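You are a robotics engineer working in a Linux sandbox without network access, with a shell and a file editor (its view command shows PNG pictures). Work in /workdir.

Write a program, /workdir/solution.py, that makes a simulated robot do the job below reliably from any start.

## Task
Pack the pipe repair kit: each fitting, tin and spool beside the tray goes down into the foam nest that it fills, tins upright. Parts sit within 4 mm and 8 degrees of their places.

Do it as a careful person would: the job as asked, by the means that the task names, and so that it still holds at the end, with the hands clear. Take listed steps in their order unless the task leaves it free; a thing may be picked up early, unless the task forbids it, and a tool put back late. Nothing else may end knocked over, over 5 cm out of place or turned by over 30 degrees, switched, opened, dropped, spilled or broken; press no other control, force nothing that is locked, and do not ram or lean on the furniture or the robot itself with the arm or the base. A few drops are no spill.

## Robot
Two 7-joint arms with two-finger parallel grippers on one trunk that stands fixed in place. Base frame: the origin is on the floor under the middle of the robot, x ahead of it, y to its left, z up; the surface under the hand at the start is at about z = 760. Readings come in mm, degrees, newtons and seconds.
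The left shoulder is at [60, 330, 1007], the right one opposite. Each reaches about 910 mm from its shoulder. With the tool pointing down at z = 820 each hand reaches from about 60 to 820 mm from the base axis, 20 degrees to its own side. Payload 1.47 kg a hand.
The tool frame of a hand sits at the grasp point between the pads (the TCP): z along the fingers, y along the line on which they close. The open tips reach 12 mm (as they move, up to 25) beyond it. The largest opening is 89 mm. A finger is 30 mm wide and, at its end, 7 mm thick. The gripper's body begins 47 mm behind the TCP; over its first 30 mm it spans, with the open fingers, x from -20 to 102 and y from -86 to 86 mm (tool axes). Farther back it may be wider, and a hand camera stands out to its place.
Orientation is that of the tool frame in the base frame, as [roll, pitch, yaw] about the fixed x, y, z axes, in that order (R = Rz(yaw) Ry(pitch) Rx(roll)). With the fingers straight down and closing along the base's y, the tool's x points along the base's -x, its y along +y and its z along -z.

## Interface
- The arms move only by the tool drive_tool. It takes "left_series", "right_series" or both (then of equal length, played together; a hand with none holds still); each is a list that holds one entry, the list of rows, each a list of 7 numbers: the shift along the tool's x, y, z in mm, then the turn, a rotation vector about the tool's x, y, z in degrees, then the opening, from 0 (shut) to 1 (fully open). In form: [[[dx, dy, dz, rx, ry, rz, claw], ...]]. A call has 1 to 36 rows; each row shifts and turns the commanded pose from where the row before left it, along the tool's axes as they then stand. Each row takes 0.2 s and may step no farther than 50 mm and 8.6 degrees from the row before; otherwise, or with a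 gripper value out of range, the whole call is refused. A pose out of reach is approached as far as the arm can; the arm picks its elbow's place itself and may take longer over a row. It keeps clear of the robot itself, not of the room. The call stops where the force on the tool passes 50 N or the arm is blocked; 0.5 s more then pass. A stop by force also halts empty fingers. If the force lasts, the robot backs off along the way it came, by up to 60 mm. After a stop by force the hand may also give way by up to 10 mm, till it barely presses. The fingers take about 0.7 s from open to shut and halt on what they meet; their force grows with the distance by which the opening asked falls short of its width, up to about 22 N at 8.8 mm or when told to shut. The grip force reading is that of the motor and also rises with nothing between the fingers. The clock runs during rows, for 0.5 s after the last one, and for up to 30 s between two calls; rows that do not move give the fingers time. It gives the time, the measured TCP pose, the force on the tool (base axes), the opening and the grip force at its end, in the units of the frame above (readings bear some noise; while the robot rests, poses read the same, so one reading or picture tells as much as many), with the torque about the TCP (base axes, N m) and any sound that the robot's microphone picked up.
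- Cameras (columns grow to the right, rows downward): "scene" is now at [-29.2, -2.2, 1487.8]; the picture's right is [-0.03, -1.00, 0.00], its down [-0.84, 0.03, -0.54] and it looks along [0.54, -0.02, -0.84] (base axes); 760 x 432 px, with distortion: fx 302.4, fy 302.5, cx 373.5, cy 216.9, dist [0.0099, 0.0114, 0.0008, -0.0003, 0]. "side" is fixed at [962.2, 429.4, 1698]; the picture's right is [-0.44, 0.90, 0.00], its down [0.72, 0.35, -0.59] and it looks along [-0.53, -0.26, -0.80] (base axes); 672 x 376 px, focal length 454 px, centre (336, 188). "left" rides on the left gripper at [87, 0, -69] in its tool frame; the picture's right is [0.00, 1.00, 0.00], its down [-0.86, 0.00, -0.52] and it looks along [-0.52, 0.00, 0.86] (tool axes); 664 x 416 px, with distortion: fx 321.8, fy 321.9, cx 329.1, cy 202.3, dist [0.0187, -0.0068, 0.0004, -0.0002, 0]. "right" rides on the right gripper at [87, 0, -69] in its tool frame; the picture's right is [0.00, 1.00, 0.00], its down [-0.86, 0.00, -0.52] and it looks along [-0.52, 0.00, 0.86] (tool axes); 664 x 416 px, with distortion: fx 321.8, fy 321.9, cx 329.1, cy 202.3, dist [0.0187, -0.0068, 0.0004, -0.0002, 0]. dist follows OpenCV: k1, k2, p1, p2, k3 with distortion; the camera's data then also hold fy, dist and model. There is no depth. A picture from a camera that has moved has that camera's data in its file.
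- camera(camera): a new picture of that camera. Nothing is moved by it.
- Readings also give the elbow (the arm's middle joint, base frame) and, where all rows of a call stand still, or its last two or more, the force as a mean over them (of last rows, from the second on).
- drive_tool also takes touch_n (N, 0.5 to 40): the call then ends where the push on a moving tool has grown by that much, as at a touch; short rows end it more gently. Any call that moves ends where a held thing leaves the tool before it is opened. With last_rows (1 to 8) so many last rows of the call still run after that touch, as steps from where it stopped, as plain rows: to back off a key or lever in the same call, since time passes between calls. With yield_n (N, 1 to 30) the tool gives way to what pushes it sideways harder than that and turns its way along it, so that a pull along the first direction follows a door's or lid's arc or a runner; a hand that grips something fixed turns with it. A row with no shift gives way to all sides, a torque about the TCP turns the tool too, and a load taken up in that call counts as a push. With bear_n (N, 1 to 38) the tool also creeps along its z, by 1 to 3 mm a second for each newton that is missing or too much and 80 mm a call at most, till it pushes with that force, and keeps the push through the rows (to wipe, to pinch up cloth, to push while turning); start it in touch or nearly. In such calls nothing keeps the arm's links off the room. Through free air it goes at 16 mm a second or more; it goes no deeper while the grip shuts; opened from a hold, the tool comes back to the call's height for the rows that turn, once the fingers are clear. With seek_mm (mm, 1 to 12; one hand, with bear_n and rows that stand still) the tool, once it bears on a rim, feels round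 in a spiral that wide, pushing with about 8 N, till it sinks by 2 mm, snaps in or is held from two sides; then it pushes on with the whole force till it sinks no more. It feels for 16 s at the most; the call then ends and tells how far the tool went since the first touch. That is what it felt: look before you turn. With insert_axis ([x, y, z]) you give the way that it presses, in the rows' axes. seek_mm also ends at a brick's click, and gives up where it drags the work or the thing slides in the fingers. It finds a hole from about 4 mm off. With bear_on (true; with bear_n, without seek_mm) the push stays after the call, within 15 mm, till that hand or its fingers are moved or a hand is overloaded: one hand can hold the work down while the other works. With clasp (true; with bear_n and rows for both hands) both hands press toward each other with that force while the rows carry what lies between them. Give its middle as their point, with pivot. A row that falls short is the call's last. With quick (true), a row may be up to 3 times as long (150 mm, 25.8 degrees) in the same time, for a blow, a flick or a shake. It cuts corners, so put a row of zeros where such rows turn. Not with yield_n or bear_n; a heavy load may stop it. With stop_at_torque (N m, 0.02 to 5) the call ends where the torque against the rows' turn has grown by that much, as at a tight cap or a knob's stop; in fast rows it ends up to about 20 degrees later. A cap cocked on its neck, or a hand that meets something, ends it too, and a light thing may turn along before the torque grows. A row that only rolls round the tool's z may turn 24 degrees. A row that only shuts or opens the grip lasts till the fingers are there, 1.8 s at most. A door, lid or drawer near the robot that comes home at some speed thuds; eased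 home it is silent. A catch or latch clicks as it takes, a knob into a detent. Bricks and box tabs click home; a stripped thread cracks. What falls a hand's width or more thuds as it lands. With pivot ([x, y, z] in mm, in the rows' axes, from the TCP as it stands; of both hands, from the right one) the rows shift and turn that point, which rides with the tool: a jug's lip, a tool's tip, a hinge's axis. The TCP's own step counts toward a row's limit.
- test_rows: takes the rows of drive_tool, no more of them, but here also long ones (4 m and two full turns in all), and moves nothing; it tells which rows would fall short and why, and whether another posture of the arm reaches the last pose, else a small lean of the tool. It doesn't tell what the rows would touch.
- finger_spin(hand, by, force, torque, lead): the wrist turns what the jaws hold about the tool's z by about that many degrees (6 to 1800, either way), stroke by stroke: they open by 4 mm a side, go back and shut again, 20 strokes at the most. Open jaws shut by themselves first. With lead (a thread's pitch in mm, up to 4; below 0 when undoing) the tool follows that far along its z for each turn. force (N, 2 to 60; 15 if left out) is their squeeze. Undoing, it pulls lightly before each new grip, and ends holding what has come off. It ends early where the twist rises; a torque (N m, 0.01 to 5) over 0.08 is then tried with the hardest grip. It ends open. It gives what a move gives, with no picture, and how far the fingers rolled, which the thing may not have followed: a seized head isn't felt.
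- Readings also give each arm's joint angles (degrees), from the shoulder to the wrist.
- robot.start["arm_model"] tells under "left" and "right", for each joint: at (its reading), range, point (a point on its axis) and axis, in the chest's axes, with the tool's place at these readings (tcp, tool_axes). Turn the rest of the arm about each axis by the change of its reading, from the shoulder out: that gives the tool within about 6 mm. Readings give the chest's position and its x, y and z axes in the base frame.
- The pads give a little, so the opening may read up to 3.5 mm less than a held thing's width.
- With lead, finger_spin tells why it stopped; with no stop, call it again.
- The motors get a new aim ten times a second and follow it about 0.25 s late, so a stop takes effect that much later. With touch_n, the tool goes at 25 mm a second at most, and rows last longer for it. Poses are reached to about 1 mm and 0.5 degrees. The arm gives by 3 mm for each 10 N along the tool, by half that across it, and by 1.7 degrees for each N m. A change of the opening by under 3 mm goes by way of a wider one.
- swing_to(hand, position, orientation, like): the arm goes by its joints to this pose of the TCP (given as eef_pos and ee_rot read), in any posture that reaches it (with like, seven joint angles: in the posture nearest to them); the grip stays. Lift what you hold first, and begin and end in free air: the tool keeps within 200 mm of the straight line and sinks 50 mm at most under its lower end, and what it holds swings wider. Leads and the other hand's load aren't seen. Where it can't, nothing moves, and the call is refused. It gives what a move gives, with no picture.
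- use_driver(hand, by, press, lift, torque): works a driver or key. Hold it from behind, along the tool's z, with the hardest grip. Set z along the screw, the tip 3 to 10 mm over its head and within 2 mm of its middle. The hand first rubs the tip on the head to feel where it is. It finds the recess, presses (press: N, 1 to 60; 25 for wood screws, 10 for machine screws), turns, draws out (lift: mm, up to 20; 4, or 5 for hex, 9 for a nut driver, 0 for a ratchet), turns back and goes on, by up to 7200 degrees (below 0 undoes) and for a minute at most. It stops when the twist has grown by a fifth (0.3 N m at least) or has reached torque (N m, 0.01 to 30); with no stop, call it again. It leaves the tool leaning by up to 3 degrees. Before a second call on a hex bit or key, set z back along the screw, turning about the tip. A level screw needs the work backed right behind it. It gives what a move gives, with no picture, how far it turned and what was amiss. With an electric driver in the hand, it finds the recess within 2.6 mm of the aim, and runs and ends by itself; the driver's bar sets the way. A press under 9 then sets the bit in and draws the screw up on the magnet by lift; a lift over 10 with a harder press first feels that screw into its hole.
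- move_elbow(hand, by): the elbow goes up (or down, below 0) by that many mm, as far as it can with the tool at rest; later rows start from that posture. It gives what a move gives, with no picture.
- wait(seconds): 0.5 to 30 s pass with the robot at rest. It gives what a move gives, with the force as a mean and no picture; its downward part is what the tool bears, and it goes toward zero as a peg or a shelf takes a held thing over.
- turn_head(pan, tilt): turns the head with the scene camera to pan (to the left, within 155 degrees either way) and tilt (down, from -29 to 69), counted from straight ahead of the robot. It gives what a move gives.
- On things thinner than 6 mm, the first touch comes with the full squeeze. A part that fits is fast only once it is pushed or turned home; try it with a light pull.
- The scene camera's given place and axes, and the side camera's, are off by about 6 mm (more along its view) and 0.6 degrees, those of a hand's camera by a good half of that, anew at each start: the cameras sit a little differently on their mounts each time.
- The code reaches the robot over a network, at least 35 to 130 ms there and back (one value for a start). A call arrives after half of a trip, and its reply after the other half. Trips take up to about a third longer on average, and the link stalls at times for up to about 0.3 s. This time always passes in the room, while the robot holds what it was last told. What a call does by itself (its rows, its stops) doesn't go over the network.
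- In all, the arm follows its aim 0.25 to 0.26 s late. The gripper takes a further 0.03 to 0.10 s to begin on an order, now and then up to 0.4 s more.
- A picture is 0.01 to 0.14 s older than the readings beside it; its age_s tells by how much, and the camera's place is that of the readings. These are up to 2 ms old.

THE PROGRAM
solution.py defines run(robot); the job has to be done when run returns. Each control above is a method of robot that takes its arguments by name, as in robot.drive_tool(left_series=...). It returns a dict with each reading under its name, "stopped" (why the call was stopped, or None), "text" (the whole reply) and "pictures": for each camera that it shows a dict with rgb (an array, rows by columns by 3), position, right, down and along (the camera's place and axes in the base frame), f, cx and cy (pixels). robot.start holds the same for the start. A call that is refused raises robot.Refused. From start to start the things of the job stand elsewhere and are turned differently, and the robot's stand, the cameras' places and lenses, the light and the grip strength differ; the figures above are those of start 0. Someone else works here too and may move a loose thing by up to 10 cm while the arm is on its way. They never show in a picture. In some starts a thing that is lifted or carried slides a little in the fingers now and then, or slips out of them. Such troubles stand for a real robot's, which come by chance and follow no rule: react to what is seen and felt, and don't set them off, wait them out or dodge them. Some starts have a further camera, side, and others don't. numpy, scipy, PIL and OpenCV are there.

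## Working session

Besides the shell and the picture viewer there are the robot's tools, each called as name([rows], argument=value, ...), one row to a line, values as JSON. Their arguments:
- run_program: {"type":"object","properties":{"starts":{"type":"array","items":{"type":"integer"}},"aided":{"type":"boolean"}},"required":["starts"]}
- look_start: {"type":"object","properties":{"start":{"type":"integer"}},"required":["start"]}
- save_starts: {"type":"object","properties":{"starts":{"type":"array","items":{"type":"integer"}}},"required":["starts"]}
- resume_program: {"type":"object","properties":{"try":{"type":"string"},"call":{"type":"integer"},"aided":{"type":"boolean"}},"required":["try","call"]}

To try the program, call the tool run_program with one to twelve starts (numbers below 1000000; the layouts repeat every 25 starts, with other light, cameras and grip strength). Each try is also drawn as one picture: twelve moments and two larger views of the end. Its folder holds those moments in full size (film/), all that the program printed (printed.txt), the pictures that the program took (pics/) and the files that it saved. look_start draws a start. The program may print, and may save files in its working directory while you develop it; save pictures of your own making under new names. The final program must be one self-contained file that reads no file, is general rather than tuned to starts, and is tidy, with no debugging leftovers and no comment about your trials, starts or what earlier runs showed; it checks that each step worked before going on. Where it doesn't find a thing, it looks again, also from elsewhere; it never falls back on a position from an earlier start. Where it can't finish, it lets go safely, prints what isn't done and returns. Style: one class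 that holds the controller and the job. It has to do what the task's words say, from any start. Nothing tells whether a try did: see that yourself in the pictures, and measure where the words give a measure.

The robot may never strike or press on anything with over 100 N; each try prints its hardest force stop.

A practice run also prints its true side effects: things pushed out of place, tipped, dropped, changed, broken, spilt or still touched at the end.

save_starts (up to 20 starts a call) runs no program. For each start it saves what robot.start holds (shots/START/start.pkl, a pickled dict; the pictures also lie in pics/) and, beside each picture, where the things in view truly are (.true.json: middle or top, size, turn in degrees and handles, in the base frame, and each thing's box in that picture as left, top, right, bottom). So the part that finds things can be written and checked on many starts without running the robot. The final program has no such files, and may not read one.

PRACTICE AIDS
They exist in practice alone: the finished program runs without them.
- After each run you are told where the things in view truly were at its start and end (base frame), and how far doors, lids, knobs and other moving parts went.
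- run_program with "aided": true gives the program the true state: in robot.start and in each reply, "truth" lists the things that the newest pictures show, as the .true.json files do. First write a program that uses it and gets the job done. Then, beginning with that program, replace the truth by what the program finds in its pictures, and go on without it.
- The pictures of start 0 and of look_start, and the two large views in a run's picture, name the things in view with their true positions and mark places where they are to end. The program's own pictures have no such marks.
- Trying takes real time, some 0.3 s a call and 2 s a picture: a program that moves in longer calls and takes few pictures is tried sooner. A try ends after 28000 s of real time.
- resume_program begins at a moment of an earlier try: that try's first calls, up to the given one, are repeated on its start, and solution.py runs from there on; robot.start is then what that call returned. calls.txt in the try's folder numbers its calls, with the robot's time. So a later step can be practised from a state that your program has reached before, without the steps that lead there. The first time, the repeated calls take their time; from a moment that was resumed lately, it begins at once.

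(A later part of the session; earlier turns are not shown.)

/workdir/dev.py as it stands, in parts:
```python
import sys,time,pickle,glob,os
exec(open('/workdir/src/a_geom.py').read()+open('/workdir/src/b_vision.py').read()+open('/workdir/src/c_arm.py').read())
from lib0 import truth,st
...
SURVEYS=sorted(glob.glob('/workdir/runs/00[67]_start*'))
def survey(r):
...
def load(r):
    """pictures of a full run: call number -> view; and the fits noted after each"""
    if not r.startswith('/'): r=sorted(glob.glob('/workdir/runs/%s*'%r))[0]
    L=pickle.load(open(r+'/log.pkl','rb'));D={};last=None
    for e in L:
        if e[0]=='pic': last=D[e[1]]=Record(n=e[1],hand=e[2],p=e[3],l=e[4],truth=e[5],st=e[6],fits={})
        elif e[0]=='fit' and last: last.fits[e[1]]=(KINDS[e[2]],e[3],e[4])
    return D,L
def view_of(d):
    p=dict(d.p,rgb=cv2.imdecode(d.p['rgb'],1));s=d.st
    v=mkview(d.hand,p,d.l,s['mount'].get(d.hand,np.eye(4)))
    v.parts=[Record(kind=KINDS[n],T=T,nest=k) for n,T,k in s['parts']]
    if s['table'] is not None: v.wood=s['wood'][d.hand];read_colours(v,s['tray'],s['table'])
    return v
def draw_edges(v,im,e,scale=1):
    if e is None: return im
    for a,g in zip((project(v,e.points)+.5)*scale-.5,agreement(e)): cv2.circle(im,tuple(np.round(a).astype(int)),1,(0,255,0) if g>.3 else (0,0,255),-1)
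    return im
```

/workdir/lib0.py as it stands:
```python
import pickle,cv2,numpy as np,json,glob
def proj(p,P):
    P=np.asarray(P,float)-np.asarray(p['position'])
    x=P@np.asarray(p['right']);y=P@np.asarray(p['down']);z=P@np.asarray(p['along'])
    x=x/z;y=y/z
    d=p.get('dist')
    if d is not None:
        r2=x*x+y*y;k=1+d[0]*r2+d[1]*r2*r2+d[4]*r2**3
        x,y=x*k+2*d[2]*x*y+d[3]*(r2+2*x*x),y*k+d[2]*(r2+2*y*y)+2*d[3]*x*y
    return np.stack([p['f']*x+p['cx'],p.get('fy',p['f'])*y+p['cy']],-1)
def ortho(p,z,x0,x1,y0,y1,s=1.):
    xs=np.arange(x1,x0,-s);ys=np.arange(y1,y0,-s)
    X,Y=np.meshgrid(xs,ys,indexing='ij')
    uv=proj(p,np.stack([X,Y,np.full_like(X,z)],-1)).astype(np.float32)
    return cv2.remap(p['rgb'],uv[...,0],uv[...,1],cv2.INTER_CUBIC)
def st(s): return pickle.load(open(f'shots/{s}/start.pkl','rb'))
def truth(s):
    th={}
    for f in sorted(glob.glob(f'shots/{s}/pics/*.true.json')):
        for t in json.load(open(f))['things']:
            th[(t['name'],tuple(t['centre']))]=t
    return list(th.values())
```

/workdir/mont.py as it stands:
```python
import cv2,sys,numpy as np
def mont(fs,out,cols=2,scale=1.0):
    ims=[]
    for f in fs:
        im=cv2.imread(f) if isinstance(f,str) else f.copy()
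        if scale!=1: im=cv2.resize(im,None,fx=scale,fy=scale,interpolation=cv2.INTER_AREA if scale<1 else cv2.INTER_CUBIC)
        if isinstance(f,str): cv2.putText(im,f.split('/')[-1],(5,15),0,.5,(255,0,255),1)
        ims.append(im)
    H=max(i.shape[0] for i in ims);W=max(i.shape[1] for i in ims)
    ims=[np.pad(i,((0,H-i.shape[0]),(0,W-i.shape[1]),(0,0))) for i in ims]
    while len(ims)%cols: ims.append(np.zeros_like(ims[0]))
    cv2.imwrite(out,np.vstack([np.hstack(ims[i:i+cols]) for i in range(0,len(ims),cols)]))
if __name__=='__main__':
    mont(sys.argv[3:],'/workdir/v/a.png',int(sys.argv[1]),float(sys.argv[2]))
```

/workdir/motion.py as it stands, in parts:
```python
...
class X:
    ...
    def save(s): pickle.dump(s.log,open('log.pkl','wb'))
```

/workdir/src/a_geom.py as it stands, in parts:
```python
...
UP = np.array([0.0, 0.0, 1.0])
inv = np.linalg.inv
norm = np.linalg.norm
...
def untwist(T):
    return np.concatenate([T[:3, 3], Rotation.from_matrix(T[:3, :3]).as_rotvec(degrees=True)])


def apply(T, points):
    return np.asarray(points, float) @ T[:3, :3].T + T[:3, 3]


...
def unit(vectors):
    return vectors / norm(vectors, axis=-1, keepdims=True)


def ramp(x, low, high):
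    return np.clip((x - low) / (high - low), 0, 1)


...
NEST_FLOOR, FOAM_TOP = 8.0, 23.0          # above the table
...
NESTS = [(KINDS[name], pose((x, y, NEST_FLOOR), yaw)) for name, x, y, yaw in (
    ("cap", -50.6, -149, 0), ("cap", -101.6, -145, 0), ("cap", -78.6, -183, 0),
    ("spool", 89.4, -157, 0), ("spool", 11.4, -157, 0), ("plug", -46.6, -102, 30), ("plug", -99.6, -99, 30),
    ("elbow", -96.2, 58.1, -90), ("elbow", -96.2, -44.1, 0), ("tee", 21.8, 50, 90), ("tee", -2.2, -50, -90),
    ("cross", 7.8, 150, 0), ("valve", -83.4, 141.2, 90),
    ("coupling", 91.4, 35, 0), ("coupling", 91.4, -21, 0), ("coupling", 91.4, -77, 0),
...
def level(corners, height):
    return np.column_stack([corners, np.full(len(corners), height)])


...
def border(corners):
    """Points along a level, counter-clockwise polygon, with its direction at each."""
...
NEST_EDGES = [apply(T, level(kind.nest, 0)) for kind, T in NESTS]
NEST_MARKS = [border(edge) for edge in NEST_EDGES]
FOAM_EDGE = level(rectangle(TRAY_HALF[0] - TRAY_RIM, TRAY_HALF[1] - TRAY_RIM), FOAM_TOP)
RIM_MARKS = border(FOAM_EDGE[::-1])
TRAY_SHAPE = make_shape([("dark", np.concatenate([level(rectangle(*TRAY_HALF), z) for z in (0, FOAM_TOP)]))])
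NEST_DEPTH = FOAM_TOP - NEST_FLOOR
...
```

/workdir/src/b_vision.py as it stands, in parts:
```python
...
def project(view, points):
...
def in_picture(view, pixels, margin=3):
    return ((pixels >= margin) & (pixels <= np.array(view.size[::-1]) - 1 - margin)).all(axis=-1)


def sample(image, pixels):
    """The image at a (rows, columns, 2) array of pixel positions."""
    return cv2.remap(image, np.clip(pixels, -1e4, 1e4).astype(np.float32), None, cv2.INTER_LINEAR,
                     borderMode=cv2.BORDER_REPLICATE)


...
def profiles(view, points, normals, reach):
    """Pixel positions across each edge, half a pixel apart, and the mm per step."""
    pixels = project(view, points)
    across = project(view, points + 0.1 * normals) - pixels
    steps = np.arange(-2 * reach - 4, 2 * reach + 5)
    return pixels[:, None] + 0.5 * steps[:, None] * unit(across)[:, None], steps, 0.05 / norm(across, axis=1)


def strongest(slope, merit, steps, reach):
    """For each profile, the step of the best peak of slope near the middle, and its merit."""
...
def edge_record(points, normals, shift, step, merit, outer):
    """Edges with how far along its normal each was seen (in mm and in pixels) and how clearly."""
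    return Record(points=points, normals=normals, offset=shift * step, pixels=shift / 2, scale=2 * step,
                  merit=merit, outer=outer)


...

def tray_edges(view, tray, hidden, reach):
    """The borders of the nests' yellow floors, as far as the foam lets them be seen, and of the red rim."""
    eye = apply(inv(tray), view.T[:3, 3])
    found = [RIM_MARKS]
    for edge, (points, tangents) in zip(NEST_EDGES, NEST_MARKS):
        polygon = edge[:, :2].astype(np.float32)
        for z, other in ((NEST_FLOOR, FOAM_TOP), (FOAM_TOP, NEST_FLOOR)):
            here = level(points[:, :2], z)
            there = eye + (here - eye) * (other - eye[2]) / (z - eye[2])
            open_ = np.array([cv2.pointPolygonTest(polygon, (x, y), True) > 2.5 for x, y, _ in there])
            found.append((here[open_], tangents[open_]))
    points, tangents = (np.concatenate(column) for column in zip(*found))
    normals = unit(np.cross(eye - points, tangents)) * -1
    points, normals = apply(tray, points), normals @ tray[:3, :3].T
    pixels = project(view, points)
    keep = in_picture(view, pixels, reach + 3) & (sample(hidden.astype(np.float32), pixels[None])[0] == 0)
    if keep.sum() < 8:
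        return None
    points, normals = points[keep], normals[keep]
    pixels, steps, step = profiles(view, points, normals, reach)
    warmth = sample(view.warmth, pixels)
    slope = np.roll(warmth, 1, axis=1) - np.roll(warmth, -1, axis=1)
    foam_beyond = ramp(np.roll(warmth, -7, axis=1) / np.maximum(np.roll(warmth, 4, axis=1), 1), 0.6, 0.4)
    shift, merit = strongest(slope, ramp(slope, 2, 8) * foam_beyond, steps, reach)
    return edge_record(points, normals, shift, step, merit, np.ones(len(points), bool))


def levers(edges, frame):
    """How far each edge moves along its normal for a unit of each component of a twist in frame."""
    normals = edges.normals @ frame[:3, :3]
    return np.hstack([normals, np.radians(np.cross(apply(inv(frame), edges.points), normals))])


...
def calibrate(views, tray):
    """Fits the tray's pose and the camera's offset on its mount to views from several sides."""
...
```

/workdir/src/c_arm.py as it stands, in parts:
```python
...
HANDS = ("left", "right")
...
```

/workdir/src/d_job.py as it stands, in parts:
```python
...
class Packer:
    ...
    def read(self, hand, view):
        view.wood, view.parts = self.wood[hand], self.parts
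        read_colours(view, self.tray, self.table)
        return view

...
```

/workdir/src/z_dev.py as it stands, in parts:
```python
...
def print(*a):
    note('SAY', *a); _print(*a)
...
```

```bash
cd /workdir && cat > t13.py <<'E'
from dev import *
D,L=load('008')
for n in (37,40,45,52):
    d=D[n]
    print(n,d.l[d.hand+'_eef_pos'])
    for t in d.truth or []: print('  ',{k:v for k,v in t.items() if k!='box'})
E
python t13.py | cut -c1-260 | head -50; sed -n 150,250p runs/008_start0/notes.txt | grep -v '^left_\|^right_' | cut -c1-150
```

```text
37 [241.5, 35.8, 793.4]
   {'name': 'cement tin', 'centre': [563.0, -367.0, 796.0], 'size': [51.0, 51.0, 73.0], 'yaw': 40.0, 'tilt': 0, 'foot_top_z': [760.0, 833.0]}
   {'name': 'primer tin', 'centre': [666.0, 359.0, 792.0], 'size': [42.0, 42.0, 65.0], 'yaw': -134.0, 'tilt': 0, 'foot_top_z': [760.0, 825.0]}
   {'name': 'slip coupling', 'centre': [579.0, 471.0, 787.0], 'size': [33.0, 33.0, 54.0], 'yaw': 3.0, 'tilt': 0, 'foot_top_z': [760.0, 814.0]}
   {'name': 'slip coupling', 'centre': [453.0, -266.0, 787.0], 'size': [33.0, 33.0, 54.0], 'yaw': 129.0, 'tilt': 0, 'foot_top_z': [760.0, 814.0]}
   {'name': 'slip coupling', 'centre': [656.0, -42.0, 787.0], 'size': [33.0, 33.0, 54.0], 'yaw': -96.0, 'tilt': 0, 'foot_top_z': [760.0, 814.0]}
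   {'name': 'thread tape spool', 'centre': [488.0, 485.0, 771.0], 'size': [58.0, 58.0, 23.0], 'yaw': 110.0, 'tilt': 0, 'foot_top_z': [760.0, 783.0]}
   {'name': 'thread tape spool', 'centre': [339.0, -420.0, 771.0], 'size': [58.0, 58.0, 23.0], 'yaw': -59.0, 'tilt': 0, 'foot_top_z': [760.0, 783.0]}
   {'name': 'slip cross', 'centre': [629.0, -240.0, 777.0], 'size': [76.0, 76.0, 33.0], 'yaw': 16.0, 'tilt': 0, 'foot_top_z': [760.0, 793.0]}
   {'name': 'slip tee', 'centre': [476.0, 374.0, 777.0], 'size': [76.0, 55.0, 33.0], 'yaw': 88.0, 'tilt': 0, 'foot_top_z': [760.0, 793.0]}
   {'name': 'slip tee', 'centre': [314.0, -195.0, 777.0], 'size': [76.0, 55.0, 33.0], 'yaw': 87.0, 'tilt': 0, 'foot_top_z': [760.0, 793.0]}
   {'name': 'red-handled valve', 'centre': [269.0, -100.0, 790.0], 'size': [86.0, 42.0, 60.0], 'yaw': 174.0, 'tilt': 0, 'foot_top_z': [760.0, 820.0]}
   {'name': 'slip elbow', 'centre': [661.0, 141.0, 777.0], 'size': [55.0, 55.0, 33.0], 'yaw': -128.0, 'tilt': 0, 'foot_top_z': [760.0, 793.0]}
   {'name': 'slip elbow', 'centre': [286.0, 298.0, 777.0], 'size': [55.0, 55.0, 33.0], 'yaw': -49.0, 'tilt': 0, 'foot_top_z': [760.0, 793.0]}
   {'name': 'brass hex plug', 'centre': [300.0, 10.0, 775.0], 'size': [30.0, 35.0, 31.0], 'yaw': -26.0, 'tilt': 0, 'foot_top_z': [760.0, 791.0]}
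   {'name': 'brass hex plug', 'centre': [337.0, 411.0, 775.0], 'size': [30.0, 35.0, 31.0], 'yaw': -165.0, 'tilt': 0, 'foot_top_z': [760.0, 791.0]}
   {'name': 'pipe end cap', 'centre': [579.0, 342.0, 773.0], 'size': [27.0, 27.0, 26.0], 'yaw': 170.0, 'tilt': 0, 'foot_top_z': [760.0, 787.0]}
40 [368.0, -75.4, 824.0]
   {'name': 'cement tin', 'centre': [563.0, -367.0, 796.0], 'size': [51.0, 51.0, 73.0], 'yaw': 40.0, 'tilt': 0, 'foot_top_z': [760.0, 833.0]}
   {'name': 'primer tin', 'centre': [666.0, 359.0, 792.0], 'size': [42.0, 42.0, 65.0], 'yaw': -134.0, 'tilt': 0, 'foot_top_z': [760.0, 825.0]}
   {'name': 'slip coupling', 'centre': [579.0, 471.0, 787.0], 'size': [33.0, 33.0, 54.0], 'yaw': 3.0, 'tilt': 0, 'foot_top_z': [760.0, 814.0]}
   {'name': 'slip coupling', 'centre': [453.0, -266.0, 787.0], 'size': [33.0, 33.0, 54.0], 'yaw': 129.0, 'tilt': 0, 'foot_top_z': [760.0, 814.0]}
   {'name': 'slip coupling', 'centre': [656.0, -42.0, 787.0], 'size': [33.0, 33.0, 54.0], 'yaw': -96.0, 'tilt': 0, 'foot_top_z': [760.0, 814.0]}
   {'name': 'thread tape spool', 'centre': [488.0, 485.0, 771.0], 'size': [58.0, 58.0, 23.0], 'yaw': 110.0, 'tilt': 0, 'foot_top_z': [760.0, 783.0]}
   {'name': 'thread tape spool', 'centre': [339.0, -420.0, 771.0], 'size': [58.0, 58.0, 23.0], 'yaw': -59.0, 'tilt': 0, 'foot_top_z': [760.0, 783.0]}
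   {'name': 'slip cross', 'centre': [629.0, -240.0, 777.0], 'size': [76.0, 76.0, 33.0], 'yaw': 16.0, 'tilt': 0, 'foot_top_z': [760.0, 793.0]}
   {'name': 'slip tee', 'centre': [476.0, 374.0, 777.0], 'size': [76.0, 55.0, 33.0], 'yaw': 88.0, 'tilt': 0, 'foot_top_z': [760.0, 793.0]}
   {'name': 'slip tee', 'centre': [314.0, -195.0, 777.0], 'size': [76.0, 55.0, 33.0], 'yaw': 87.0, 'tilt': 0, 'foot_top_z': [760.0, 793.0]}
   {'name': 'red-handled valve', 'centre': [269.0, -100.0, 790.0], 'size': [86.0, 42.0, 60.0], 'yaw': 174.0, 'tilt': 0, 'foot_top_z': [760.0, 820.0]}
   {'name': 'slip elbow', 'centre': [661.0, 141.0, 777.0], 'size': [55.0, 55.0, 33.0], 'yaw': -128.0, 'tilt': 0, 'foot_top_z': [760.0, 793.0]}
   {'name': 'slip elbow', 'centre': [286.0, 298.0, 777.0], 'size': [55.0, 55.0, 33.0], 'yaw': -49.0, 'tilt': 0, 'foot_top_z': [760.0, 793.0]}
   {'name': 'brass hex plug', 'centre': [300.0, 10.0, 775.0], 'size': [30.0, 35.0, 31.0], 'yaw': -26.0, 'tilt': 0, 'foot_top_z': [760.0, 791.0]}
   {'name': 'brass hex plug', 'centre': [337.0, 411.0, 775.0], 'size': [30.0, 35.0, 31.0], 'yaw': -165.0, 'tilt': 0, 'foot_top_z': [760.0, 791.0]}
   {'name': 'pipe end cap', 'centre': [579.0, 342.0, 773.0], 'size': [27.0, 27.0, 26.0], 'yaw': 170.0, 'tilt': 0, 'foot_top_z': [760.0, 787.0]}
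45 [370.7, -72.5, 821.1]
   {'name': 'cement tin', 'centre': [563.0, -367.0, 796.0], 'size': [51.0, 51.0, 73.0], 'yaw': 40.0, 'tilt': 0, 'foot_top_z': [760.0, 833.0]}
   {'name': 'primer tin', 'centre': [666.0, 359.0, 792.0], 'size': [42.0, 42.0, 65.0], 'yaw': -134.0, 'tilt': 0, 'foot_top_z': [760.0, 825.0]}
   {'name': 'slip coupling', 'centre': [579.0, 471.0, 787.0], 'size': [33.0, 33.0, 54.0], 'yaw': 3.0, 'tilt': 0, 'foot_top_z': [760.0, 814.0]}
   {'name': 'slip coupling', 'centre': [453.0, -266.0, 787.0], 'size': [33.0, 33.0, 54.0], 'yaw': 129.0, 'tilt': 0, 'foot_top_z': [760.0, 814.0]}
   {'name': 'slip coupling', 'centre': [656.0, -42.0, 787.0], 'size': [33.0, 33.0, 54.0], 'yaw': -96.0, 'tilt': 0, 'foot_top_z': [760.0, 814.0]}
   {'name': 'thread tape spool', 'centre': [488.0, 485.0, 771.0], 'size': [58.0, 58.0, 23.0], 'yaw': 110.0, 'tilt': 0, 'foot_top_z': [760.0, 783.0]}
   {'name': 'thread tape spool', 'centre': [339.0, -420.0, 771.0], 'size': [58.0, 58.0, 23.0], 'yaw': -59.0, 'tilt': 0, 'foot_top_z': [760.0, 783.0]}
   {'name': 'slip cross', 'centre': [629.0, -240.0, 777.0], 'size': [76.0, 76.0, 33.0], 'yaw': 16.0, 'tilt': 0, 'foot_top_z': [760.0, 793.0]}
   {'name': 'slip tee', 'centre': [476.0, 374.0, 777.0], 'size': [76.0, 55.0, 33.0], 'yaw': 88.0, 'tilt': 0, 'foot_top_z': [760.0, 793.0]}
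   {'name': 'slip tee', 'centre': [314.0, -195.0, 777.0], 'size': [76.0, 55.0, 33.0], 'yaw': 87.0, 'tilt': 0, 'foot_top_z': [760.0, 793.0]}
   {'name': 'red-handled valve', 'centre': [269.0, -100.0, 790.0], 'size': [86.0, 42.0, 60.0], 'yaw': 174.0, 'tilt': 0, 'foot_top_z': [760.0, 820.0]}
   {'name': 'slip elbow', 'centre': [661.0, 141.0, 777.0], 'size': [55.0, 55.0, 33.0], 'yaw': -128.0, 'tilt': 0, 'foot_top_z': [760.0, 793.0]}
   {'name': 'slip elbow', 'centre': [286.0, 298.0, 777.0], 'size': [55.0, 55.0, 33.0], 'yaw': -49.0, 'tilt': 0, 'foot_top_z': [760.0, 793.0]}
   {'name': 'brass hex plug', 'centre': [300.0, 10.0, 775.0], 'size': [30.0, 35.0, 31.0], 'yaw': -26.0, 'tilt': 0, 'foot_top_z': [760.0, 791.0]}
   {'name': 'brass hex plug', 'centre': [337.0, 411.0, 775.0], 'size': [30.0, 35.0, 31.0], 'yaw': -165.0, 'tilt': 0, 'foot_top_z': [760.0, 791.0]}
248 PLAN left elbow 8 [660.2 140.7 776.7] 379.10
251 look q0.92 s1.00 [-0.1 0.9 -0.0 -0.0 -0.0 0.3]
254 grip q0.86 s0.91 [-2.7 1.6 -0.0 -0.0 -0.0 0.2] 54.50
257 held q0.43 s1.00 [0.4 -0.7 -0.0 -0.0 0.1 0.1] [0.8 -2.3 0.4] 0.93
257 loose q0.43 s1.00 [0.4 -0.8 0.0 -0.1 0.3 0.3]
261 down [0.5 -0.2 18.6] [0.4 0.7 14.8] [0.8 0.7 0.2]
263 held q0.47 s0.93 [-0.0 -0.5 0.1 -0.0 0.1 0.2] [0.4 -2.4 0.4] 0.90
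263 loose q0.49 s0.93 [-0.1 -0.6 0.3 -0.1 0.2 0.4]
267 down [0.9 1.0 18.9] [1.2 -0.9 14.7] [0.3 0.4 0.7]
268 STOP stopped in row 3 (left hand): it sank and bears again, or is held from two sides; the commanded pose is now the measured one
268 seek [-3.1 -0.3 4.3] clock: 410.4
271 seated q0.97 s0.77 [-2.4 0.8 -0.2 0.1 -0.2 0.1]
271 PLAN left coupling 15 [655.0 -41.8 787.0] 412.90
274 look q0.83 s1.00 [0.9 0.1 -0.0 -0.0 -0.0 0.8]
277 grip q0.64 s0.84 [-0.4 0.2 0.0 0.0 -0.0 5.4] 32.60
280 held q0.60 s0.84 [0.5 0.0 -0.0 0.0 0.1 0.0] [-0.1 -2.7 -0.1] 0.76
280 loose q0.59 s0.83 [-0.6 0.1 1.6 -0.1 1.2 0.0]
284 down [0.3 0.5 18.9] [0.1 0.5 18.4] [-0.6 0.8 -0.7]
286 held q0.61 s0.85 [0.1 -0.2 0.1 0.0 0.1 -0.0] [-0.1 -2.9 0.0] 0.77
286 loose q0.62 s0.86 [-1.4 -0.1 1.9 -0.1 1.3 0.0]
287 down [-0.1 -0.4 25.4] [-0.1 -0.1 19.1] [0.5 -0.5 0.9]
288 STOP stopped in row 3 (left hand): it sank and bears again, or is held from two sides; the commanded pose is now the measured one
288 seek [-2.2 0.1 4.4] clock: 440.2
291 seated q0.89 s0.80 [-1.4 -0.7 0.1 0.1 -0.3 -0.0]
291 PLAN left coupling 13 [579.3 470.7 787.0] 442.70
294 look q0.88 s1.00 [-1.0 0.8 -0.0 -0.0 -0.0 -10.0]
298 grip q0.72 s0.85 [1.7 -4.1 0.0 -0.0 -0.0 -28.1] 33.10
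301 held q0.64 s0.88 [0.4 0.6 -0.4 -0.0 -0.1 -0.2] [-0.6 -2.8 -0.0] 0.94
301 loose q0.64 s0.86 [1.3 0.5 -1.4 -0.2 -0.9 -0.1]
305 down [-0.3 0.1 19.2] [-0.1 -0.5 -1.2] [-1.0 0.2 2.7]
308 seated q0.89 s0.80 [-0.6 0.6 -0.1 -0.5 -0.4 0.0]
308 PLAN left primer tin 16 [665.2 358.0 792.5] 466.20
311 look q0.81 s1.00 [0.1 1.0 -0.0 0.0 0.0 -3.8]
315 grip q0.79 s0.97 [2.4 -2.0 0.0 0.0 0.0 6.0] 41.70
318 held q0.67 s0.92 [-1.9 -0.1 -0.2 0.1 -0.3 0.0] [-0.5 -2.2 0.0] 0.78
318 loose q0.69 s0.92 [-1.3 -0.2 -0.7 -0.1 -2.5 0.0]
320 down [0.1 -0.4 19.9] [-0.2 -2.3 4.5] [1.3 -3.7 -1.4]
323 seated q0.74 s0.84 [-0.9 -0.2 -0.1 0.2 -0.3 0.1]
323 PLAN left valve 12 [267.5 -99.6 790.0] 486.70
326 look q0.81 s1.00 [0.1 -0.3 0.0 -0.0 0.0 0.2]
329 grip q0.77 s0.92 [-0.3 -0.3 -0.0 0.0 0.0 -0.1] 42.00
333 held q0.53 s0.92 [0.5 -0.5 -0.1 -0.2 0.0 -0.2] [-0.0 0.0 -0.0] 0.28
333 loose q0.53 s0.91 [1.2 -0.6 -1.8 -0.1 -0.5 -0.0]
334 down [-0.4 -0.1 22.0] [1.2 -0.2 12.4] [-0.2 -0.6 0.3]
336 held q0.53 s0.92 [0.3 0.2 -0.0 -0.1 -0.1 0.1] [0.2 -3.4 0.0] 1.00
336 loose q0.51 s0.92 [0.5 0.3 -0.3 -0.0 2.0 -0.3]
340 down [-0.5 -1.0 19.1] [-0.2 0.6 1.6] [-0.1 -1.0 1.3]
343 seated q0.86 s0.95 [-1.0 0.1 -0.0 -0.4 0.0 -0.0]
343 PLAN right coupling 14 [452.3 -266.4 787.0] 514.50
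347 look q0.72 s1.00 [0.7 0.2 -0.0 0.0 -0.0 -34.4]
351 grip q0.60 s0.84 [0.1 -2.4 -0.0 0.0 0.0 1.5] 32.50
354 held q0.43 s0.84 [-1.4 0.2 0.1 -0.1 -0.3 -0.0] [-0.3 -2.7 0.2] 0.97
354 loose q0.45 s0.84 [-2.2 0.3 2.0 0.0 -0.8 0.1]
357 down [0.0 0.4 18.8] [0.9 -0.1 1.9] [-0.8 0.3 -0.7]
360 seated q0.71 s0.80 [0.2 0.7 0.1 -0.2 0.0 0.1]
360 PLAN right cement tin None [562.5 -367.2 796.5] 539.30
363 look q0.72 s1.00 [0.6 -0.1 -0.0 -0.0 0.0 -3.1]
367 grip q0.70 s0.98 [0.6 0.8 -0.0 -0.0 -0.0 -1.8] 50.70
370 held q0.62 s0.98 [-0.7 0.1 0.1 -0.0 -0.0 0.0] [0.0 0.0 -0.0] 0.00
370 loose q0.66 s0.99 [-0.9 0.2 0.1 0.1 -1.8 -0.0]
374 down [0.4 -0.6 3.7] [0.4 -0.4 -1.0] [0.5 1.0 -0.8]
377 seated q0.73 s1.00 [-0.5 -1.1 -0.1 0.6 -0.4 0.1]
377 PLAN left cement tin 17 [425.0 -225.0 796.5] 561.70
381 look q0.76 s1.00 [-0.2 -2.1 -0.0 0.0 0.0 -3.1]
385 grip q0.69 s1.00 [0.7 -0.1 -0.0 0.0 0.0 -6.1] 50.90
388 held q0.49 s0.98 [-0.8 -0.0 -0.1 0.1 -0.1 0.0] [-1.0 -3.0 0.0] 0.99
388 loose q0.51 s0.98 [-0.7 -0.0 -1.7 -0.2 -2.3 0.0]
392 down [0.2 0.5 19.9] [1.1 -0.2 1.1] [0.6 -0.2 0.8]
395 seated q0.84 s0.85 [0.7 0.2 0.2 0.0 0.2 -0.5]
```

```bash
cd /workdir && cat > t14.py <<'E'
from dev import *
D,L=load('008')
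ims=[]
for n in (123,333,388,52):
    v=view_of(D[n]); im=np.uint8(255*(v.rgb[:,:,::-1]/255.)**.6).copy(); ims.append(im)
mont(ims,'v/a.png',2,1)
E
python t14.py
```

```text
(no output)
```

View /workdir/v/a.png

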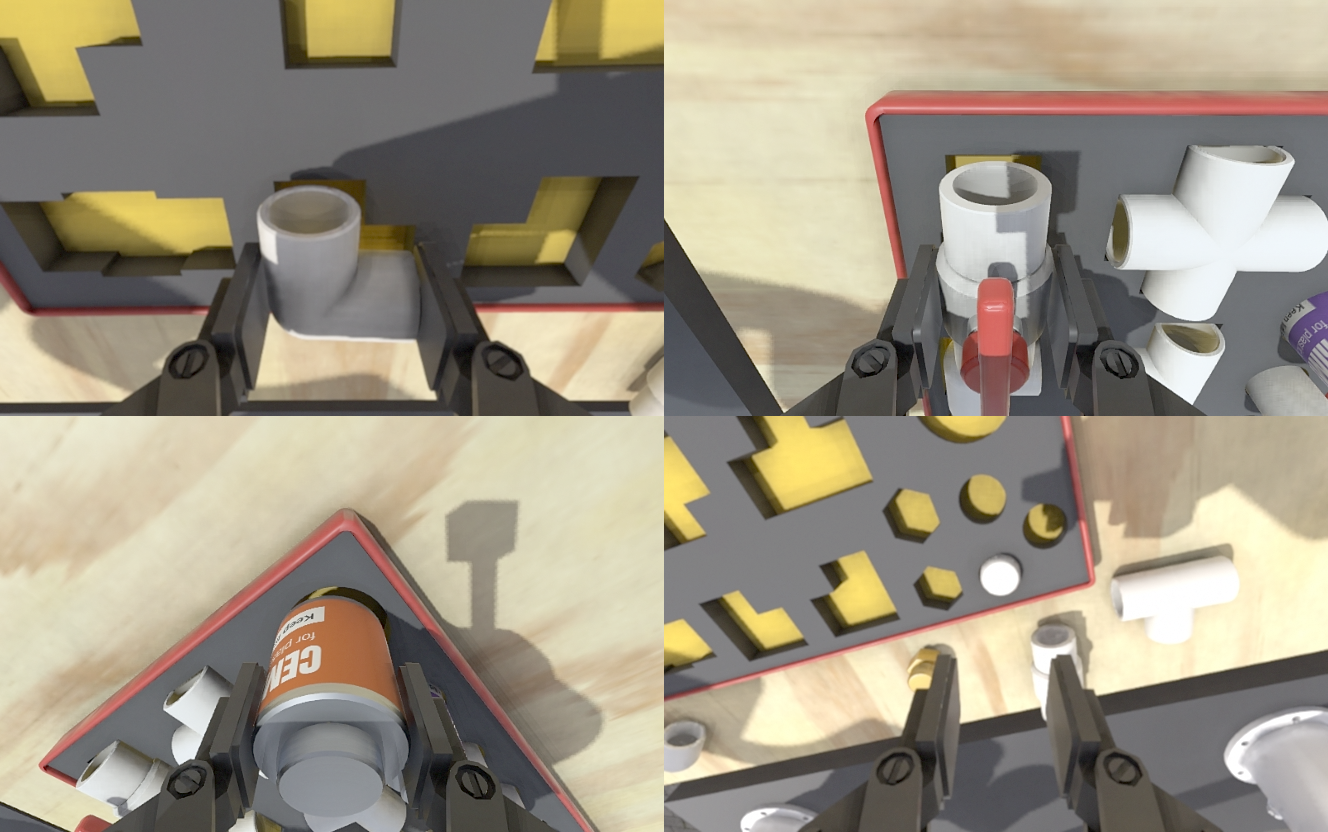

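```bash
cd /workdir && python - <<'E'
import re
s=open('src/b_vision.py').read()
a=s.index('def tray_edges');b=s.index('def levers')
new='''def tray_edges(view, tray, hidden, reach):
    """Where the grey foam ends: at the mouths of the yellow nests and at the red rim."""
    eye = apply(inv(tray), view.T[:3, 3])
    points, tangents = (column.copy() for column in FOAM_MARKS)
    on_rim = np.arange(len(points)) < RIM_COUNT
    beyond = np.cross(UP, tangents)
    slant = ((eye - points) * beyond).sum(axis=1) / (eye[2] - FOAM_TOP)
    points -= beyond * (on_rim * np.maximum(RIM_RISE * slant + 2 * (np.hypot(slant, 1) - 1), 0) * (slant > 0))[:, None]
    normals = unit(np.cross(eye - points, tangents))
    points, normals = apply(tray, points), normals @ tray[:3, :3].T
    pixels = project(view, points)
    keep = in_picture(view, pixels, reach + 3) & (sample(hidden.astype(np.float32), pixels[None])[0] == 0)
    if keep.sum() < 8:
        return None
    points, normals = points[keep], -normals[keep]
    pixels, steps, step = profiles(view, points, normals, reach)
    warmth, tint = sample(view.warmth, pixels), sample(view.tint, pixels)
    slope = np.roll(warmth, 1, axis=1) - np.roll(warmth, -1, axis=1)
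    colour = tint[..., 0] - tint[..., 1]
    inner, outer = np.roll(colour, 4, axis=1), np.roll(colour, -5, axis=1)
    merit = ramp(slope, 0.7, 4) * ramp(inner - outer, 0.12, 0.3) * ramp(outer, 0.45, 0.2)
    shift, merit = strongest(slope, merit, steps, reach)
    e = edge_record(points, normals, shift, step, merit, np.ones(len(points), bool))
    e.index = np.flatnonzero(keep); e.slant = slant[keep]
    return e


'''
open('src/b_vision.py','w').write(s[:a]+new+s[b:])
s=open('src/a_geom.py').read()
s=s.replace('''NEST_MARKS = [border(edge) for edge in NEST_EDGES]
''','').replace('''RIM_MARKS = border(FOAM_EDGE[::-1])
''','''FOAM_MARKS = [np.concatenate(column) for column in zip(*(
    border(level(edge[:, :2], FOAM_TOP)) for edge in [FOAM_EDGE[::-1]] + NEST_EDGES))]
RIM_COUNT = len(border(FOAM_EDGE)[0])
RIM_RISE = 0.0
''')
open('src/a_geom.py','w').write(s)
E
cat > t15.py <<'E'
from dev import *
R=[];ims=[]
for r in SURVEYS:
    s,tray,V=survey(r)
    out=[]
    for h in HANDS:
        vs=V[h]
        T,m,sup=calibrate(vs,tray)
        out.append((untwist(inv(tray)@T)[[0,1,2,5]],untwist(m),sup))
        for v in vs:
            e=tray_edges(v,T,v.finger_mask,4)
            if e is not None:
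                R.append(np.column_stack([e.index,e.slant,e.offset,e.pixels,e.merit,e.scale]))
        if s in (1,16): 
            v=vs[1];ims.append(draw_edges(v,np.ascontiguousarray(v.rgb[:,:,::-1]),tray_edges(v,T,v.finger_mask,3)))
    print(s,*out[0],*out[1])
R=np.concatenate(R);np.save('R.npy',R)
mont(ims,'v/a.png',2,1)
for name,sel in (('rim',R[:,0]<RIM_COUNT),('nest',R[:,0]>=RIM_COUNT)):
    for lo in np.arange(-1.2,1.2,.2):
        q=R[sel&(R[:,1]>lo)&(R[:,1]<lo+.2)]
        if len(q)>30:
            g=q[q[:,4]>.3]
            if len(g)>5: print(name,'%.1f'%lo,len(q),'%.2f'%q[:,4].mean(),'off mm',np.percentile(g[:,2],[25,50,75]),'px',np.median(g[:,3]).round(2))
E
python t15.py
```

```text
1 [-0.35  0.02  0.09  0.02] [ 0.55 -0.82  4.27  0.07 -0.08  0.25] 0.53356828208713 [-0.2  -0.5   0.29  0.19] [ 2.56  3.28  3.83 -0.17 -0.36  0.01] 0.43173362246546176
2 [-0.   -0.03 -0.11 -0.01] [ 2.01  1.09  3.41  0.18 -0.39  0.04] 0.6411972412443303 [-0.54  0.14 -0.24  0.09] [ 0.15  0.86  9.51 -0.25  0.36 -0.18] 0.7506795233746937
4 [-0.25  0.14 -0.13 -0.  ] [ 1.23  0.24  7.58 -0.32  0.13 -0.04] 0.6276826369153576 [-0.07  0.59 -0.11  0.13] [ 0.02  3.66 -2.7  -0.12  0.04 -0.23] 0.7677822037005875
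10 [ 0.17 -0.05 -0.11  0.06] [ 2.49  0.84  2.25  0.   -0.19  0.41] 0.6064626283305893 [-0.29  0.29 -0.14  0.13] [-0.72  1.65 -1.29  0.12 -0.24  0.13] 0.6131521340620192
13 [-0.19  0.06  0.04  0.02] [ 0.43  4.53  8.75 -0.09  0.12 -0.44] 0.5019424238860755 [-0.07  0.37  0.09  0.11] [-1.38 -1.91  5.97 -0.48  0.04 -0.05] 0.5114997537936479
16 [-0.1   0.12 -0.08 -0.02] [ 5.32  0.68  0.09 -0.09  0.01 -0.23] 0.48892158492486465 [-0.34 -0.11 -0.12  0.12] [-1.63 -2.31 -7.87 -0.19  0.49  0.33] 0.3444101623985657
19 [-0.37 -0.04 -0.04  0.04] [ 1.59  0.3  -2.61 -0.37 -0.53 -0.2 ] 0.48317655324986253 [-1.35 -0.16 -0.15  0.36] [ 3.4   0.61  5.38 -0.12  0.24  0.16] 0.5436366005662125
23 [ 0.1  -0.25  0.11  0.03] [ 1.66 -1.11 -0.46  0.17 -0.04 -0.16] 0.5523679033014284 [ 0.03 -0.2  -0.62  0.32] [-2.35  0.91 -3.17  0.24  0.29 -0.17] 0.5811926630805068
7 [-0.32 -0.18  0.05 -0.04] [-4.25  2.45 -1.49  0.11  0.18  0.16] 0.40696541930692637 [ 0.22 -0.44  0.14 -0.06] [-0.53  0.13  1.8  -0.03  0.1  -0.31] 0.4851689215656981
rim -1.2 1158 0.44 off mm [-2.34 -2.13 -0.79] px -3.39
rim -1.0 632 0.45 off mm [-2.39 -2.23 -0.19] px -3.4
rim -0.8 2243 0.62 off mm [-2.87 -2.56 -0.95] px -3.05
rim -0.6 3987 0.74 off mm [-0.25  0.28  1.76] px 0.32
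rim -0.4 4868 0.72 off mm [-0.34 -0.04  1.42] px -0.04
rim -0.2 192 0.70 off mm [-3.71 -3.42 -0.44] px -3.33
rim -0.0 1753 0.75 off mm [-0.2  -0.1  -0.03] px -0.22
rim 0.2 424 0.81 off mm [-2.81 -2.13  0.24] px -2.17
rim 0.4 49 0.72 off mm [0.44 0.81 0.95] px 0.91
nest -1.2 416 0.93 off mm [-0.08  0.04  0.22] px 0.05
nest -1.0 915 0.90 off mm [-0.11  0.06  0.27] px 0.08
nest -0.8 832 0.80 off mm [-0.1   0.13  0.28] px 0.22
nest -0.6 3520 0.85 off mm [-0.24 -0.05  0.16] px -0.06
nest -0.4 6633 0.85 off mm [-0.19  0.05  0.25] px 0.05
nest -0.2 8147 0.80 off mm [-0.43 -0.09  0.11] px -0.11
nest -0.0 8771 0.67 off mm [-1.87 -1.2  -0.53] px -1.24
nest 0.2 9251 0.37 off mm [-0.49 -0.04  0.27] px -0.05
nest 0.4 4750 0.42 off mm [-0.29 -0.05  0.13] px -0.07
nest 0.6 1852 0.54 off mm [-0.05  0.16  0.4 ] px 0.22
nest 0.8 1246 0.50 off mm [-0.19 -0.01  0.15] px -0.02
nest 1.0 754 0.53 off mm [-0.17  0.07  0.28] px 0.09
```

View /workdir/v/a.png

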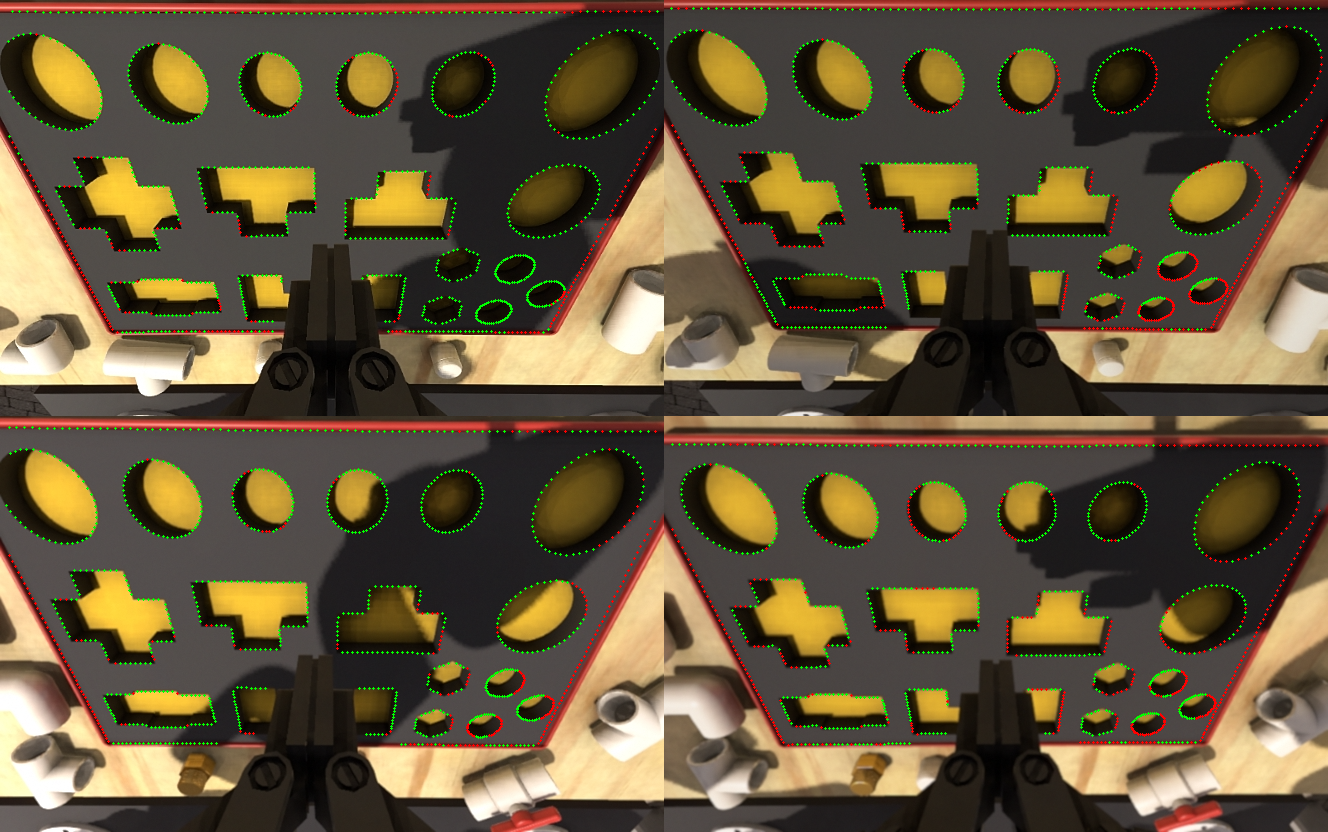

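```bash
cd /workdir && python - <<'E'
s=open('src/b_vision.py').read()
s=s.replace('''    if keep.sum() < 8:
        return None
    points, normals = points[keep], -normals[keep]''','''    wall = norm(project(view, points - NEST_DEPTH * slant[:, None] * (beyond @ tray[:3, :3].T)) - pixels, axis=1)
    keep &= on_rim | (slant < 0) | (wall > 5)
    if keep.sum() < 8:
        return None
    points, normals = points[keep], -normals[keep]''')
open('src/b_vision.py','w').write(s)
E
cat > t15.py <<'E'
from dev import *
import dev
R=[]
P,Tn=FOAM_MARKS
_te=tray_edges
def no_rim(v,T,h,r):
    e=_te(v,T,h,r)
    if e is not None: e.merit=e.merit*(e.index>=RIM_COUNT)
    return e
dev.tray_edges=no_rim
for r in SURVEYS:
    s,tray,V=survey(r)
    out=[]
    for h in HANDS:
        vs=V[h]
        T,m,sup=calibrate(vs,tray)
        out.append((untwist(inv(tray)@T)[[0,1,2,5]],untwist(m),round(sup,2)))
        for v in vs:
            e=_te(v,T,v.finger_mask,6)
            if e is not None:
                n=e.normals@T[:3,:3];b=np.cross(UP,Tn[e.index])
                R.append(np.column_stack([e.index,e.slant,e.offset/(n*b).sum(1),e.pixels,e.merit,e.scale]))
    print(s,*out[0],*out[1])
R=np.concatenate(R);np.save('R.npy',R)
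R=R[R[:,4]>.4];I=R[:,0].astype(int);B=np.cross(UP,Tn)[I]
for d in ((1,0),(-1,0),(0,1),(0,-1)):
    sel=(I<RIM_COUNT)&(B[:,:2]@d>.9)
    print(d,[('%.1f'%lo,len(q),np.median(q[:,2]).round(2)) for lo in np.arange(-1.4,1.2,.2) for q in [R[sel&(R[:,1]>lo)&(R[:,1]<lo+.2)]] if len(q)>20])
k0=RIM_COUNT
for (kind,T),edge in zip(NESTS,NEST_EDGES):
    n=len(border(edge)[0]);sel=(I>=k0)&(I<k0+n)&(abs(R[:,3])<2);k0+=n
    A=np.column_stack([B[sel,:2],-np.ones(sel.sum())]);y=R[sel,2];w=1/R[sel,5]
    for it in range(4):
        x=np.linalg.lstsq(A*w[:,None],y*w,rcond=None)[0];w=1/R[sel,5]/(1+((y-A@x)/.4)**2)
    print(kind.name,T[:2,3],x,sel.sum())
E
python t15.py | sed 's/np.float64//g'
```

```text
1 [-0.54  0.    0.01  0.04] [ 0.4  -0.58  4.26  0.12 -0.05  0.24] 0.43 [-0.41 -0.45  0.27  0.17] [ 2.61  3.58  3.63 -0.12 -0.37  0.04] 0.37
2 [-0.15 -0.01 -0.04  0.01] [ 2.17  1.37  3.18  0.22 -0.42  0.  ] 0.5 [-0.63  0.14 -0.12  0.05] [ 0.26  1.05  9.32 -0.22  0.34 -0.16] 0.61
4 [-0.33  0.16 -0.01  0.05] [ 1.33  0.68  7.36 -0.24  0.11 -0.09] 0.51 [-0.11  0.56  0.13  0.09] [ 0.08  3.8  -2.98 -0.1   0.04 -0.21] 0.62
10 [ 0.1  -0.05 -0.03  0.08] [ 2.46  0.91  2.12  0.01 -0.18  0.37] 0.47 [-0.34  0.25  0.    0.09] [-0.63  1.59 -1.47  0.11 -0.25  0.14] 0.48
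13 [-0.34 -0.   -0.06  0.07] [ 0.42  4.77  8.81 -0.05  0.14 -0.48] 0.44 [-0.23  0.41  0.11  0.11] [-1.48 -1.73  5.82 -0.44  0.06 -0.04] 0.45
16 [-0.21  0.07 -0.02 -0.09] [ 5.49  0.94 -0.06 -0.03 -0.02 -0.14] 0.41 [-0.58 -0.17 -0.11  0.1 ] [-1.44 -1.89 -7.84 -0.13  0.47  0.34] 0.3
19 [-0.68 -0.17  0.01  0.13] [ 1.58  1.17 -2.77 -0.2  -0.49 -0.25] 0.39 [-1.61 -0.09 -0.09  0.22] [ 3.38  1.21  5.25 -0.01  0.23  0.29] 0.45
23 [ 0.   -0.3   0.03  0.07] [ 1.64 -1.25 -0.63  0.15 -0.03 -0.23] 0.45 [-0.23 -0.17 -0.57  0.27] [-2.19  1.2  -3.34  0.27  0.26 -0.12] 0.48
7 [-0.49 -0.22  0.01 -0.02] [-4.28  2.77 -1.49  0.17  0.19  0.16] 0.36 [ 0.1  -0.4   0.2  -0.09] [-0.66  0.27  1.63 -0.01  0.12 -0.27] 0.42
(1, 0) [('-0.6', 1597, (0.5)), ('-0.4', 2569, (0.5)), ('-0.0', 1003, (0.27))]
(-1, 0) [('-1.4', 861, (-1.61)), ('-0.6', 1737, (-2.02)), ('-0.4', 1442, (-1.98))]
(0, 1) [('-1.2', 152, (0.11)), ('-1.0', 101, (-0.28)), ('-0.8', 518, (1.03)), ('-0.4', 336, (0.61)), ('-0.2', 62, (0.51)), ('-0.0', 252, (-0.01)), ('0.2', 180, (-0.23)), ('0.4', 36, (-0.93))]
(0, -1) [('-1.2', 578, (3.38)), ('-1.0', 306, (3.43)), ('-0.8', 1062, (3.33)), ('-0.2', 120, (3.61)), ('-0.0', 163, (3.17)), ('0.2', 218, (2.88))]
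cap [ -50.6 -149. ] [ 0.14  0.1  -0.23] 1268
cap [-101.6 -145. ] [ 0.16  0.04 -0.22] 1555
cap [ -78.6 -183. ] [ 0.21  0.06 -0.24] 1291
spool [  89.4 -157. ] [0.03 0.04 0.1 ] 1519
spool [  11.4 -157. ] [0.08 0.07 0.09] 1264
plug [ -46.6 -102. ] [ 0.17  0.13 -0.11] 571
plug [-99.6 -99. ] [ 0.14  0.1  -0.12] 883
elbow [-96.2  58.1] [-0.26  0.05  0.14] 1526
elbow [-96.2 -44.1] [-0.24  0.09  0.1 ] 1112
tee [21.8 50. ] [-0.23  0.1   0.13] 1599
tee [ -2.2 -50. ] [-0.33  0.01  0.16] 1118
cross [  7.8 150. ] [-0.17  0.01  0.08] 1762
valve [-83.4 141.2] [ 0.21 -0.09  0.13] 2446
coupling [91.4 35. ] [0.08 0.04 0.04] 1354
coupling [ 91.4 -21. ] [ 0.05 -0.05  0.04] 1206
coupling [ 91.4 -77. ] [-0.02  0.04  0.06] 1423
primer tin [91.4 94. ] [0.04 0.02 0.07] 1871
cement tin [ 91.4 161. ] [ 0.05 -0.03  0.17] 1886
```

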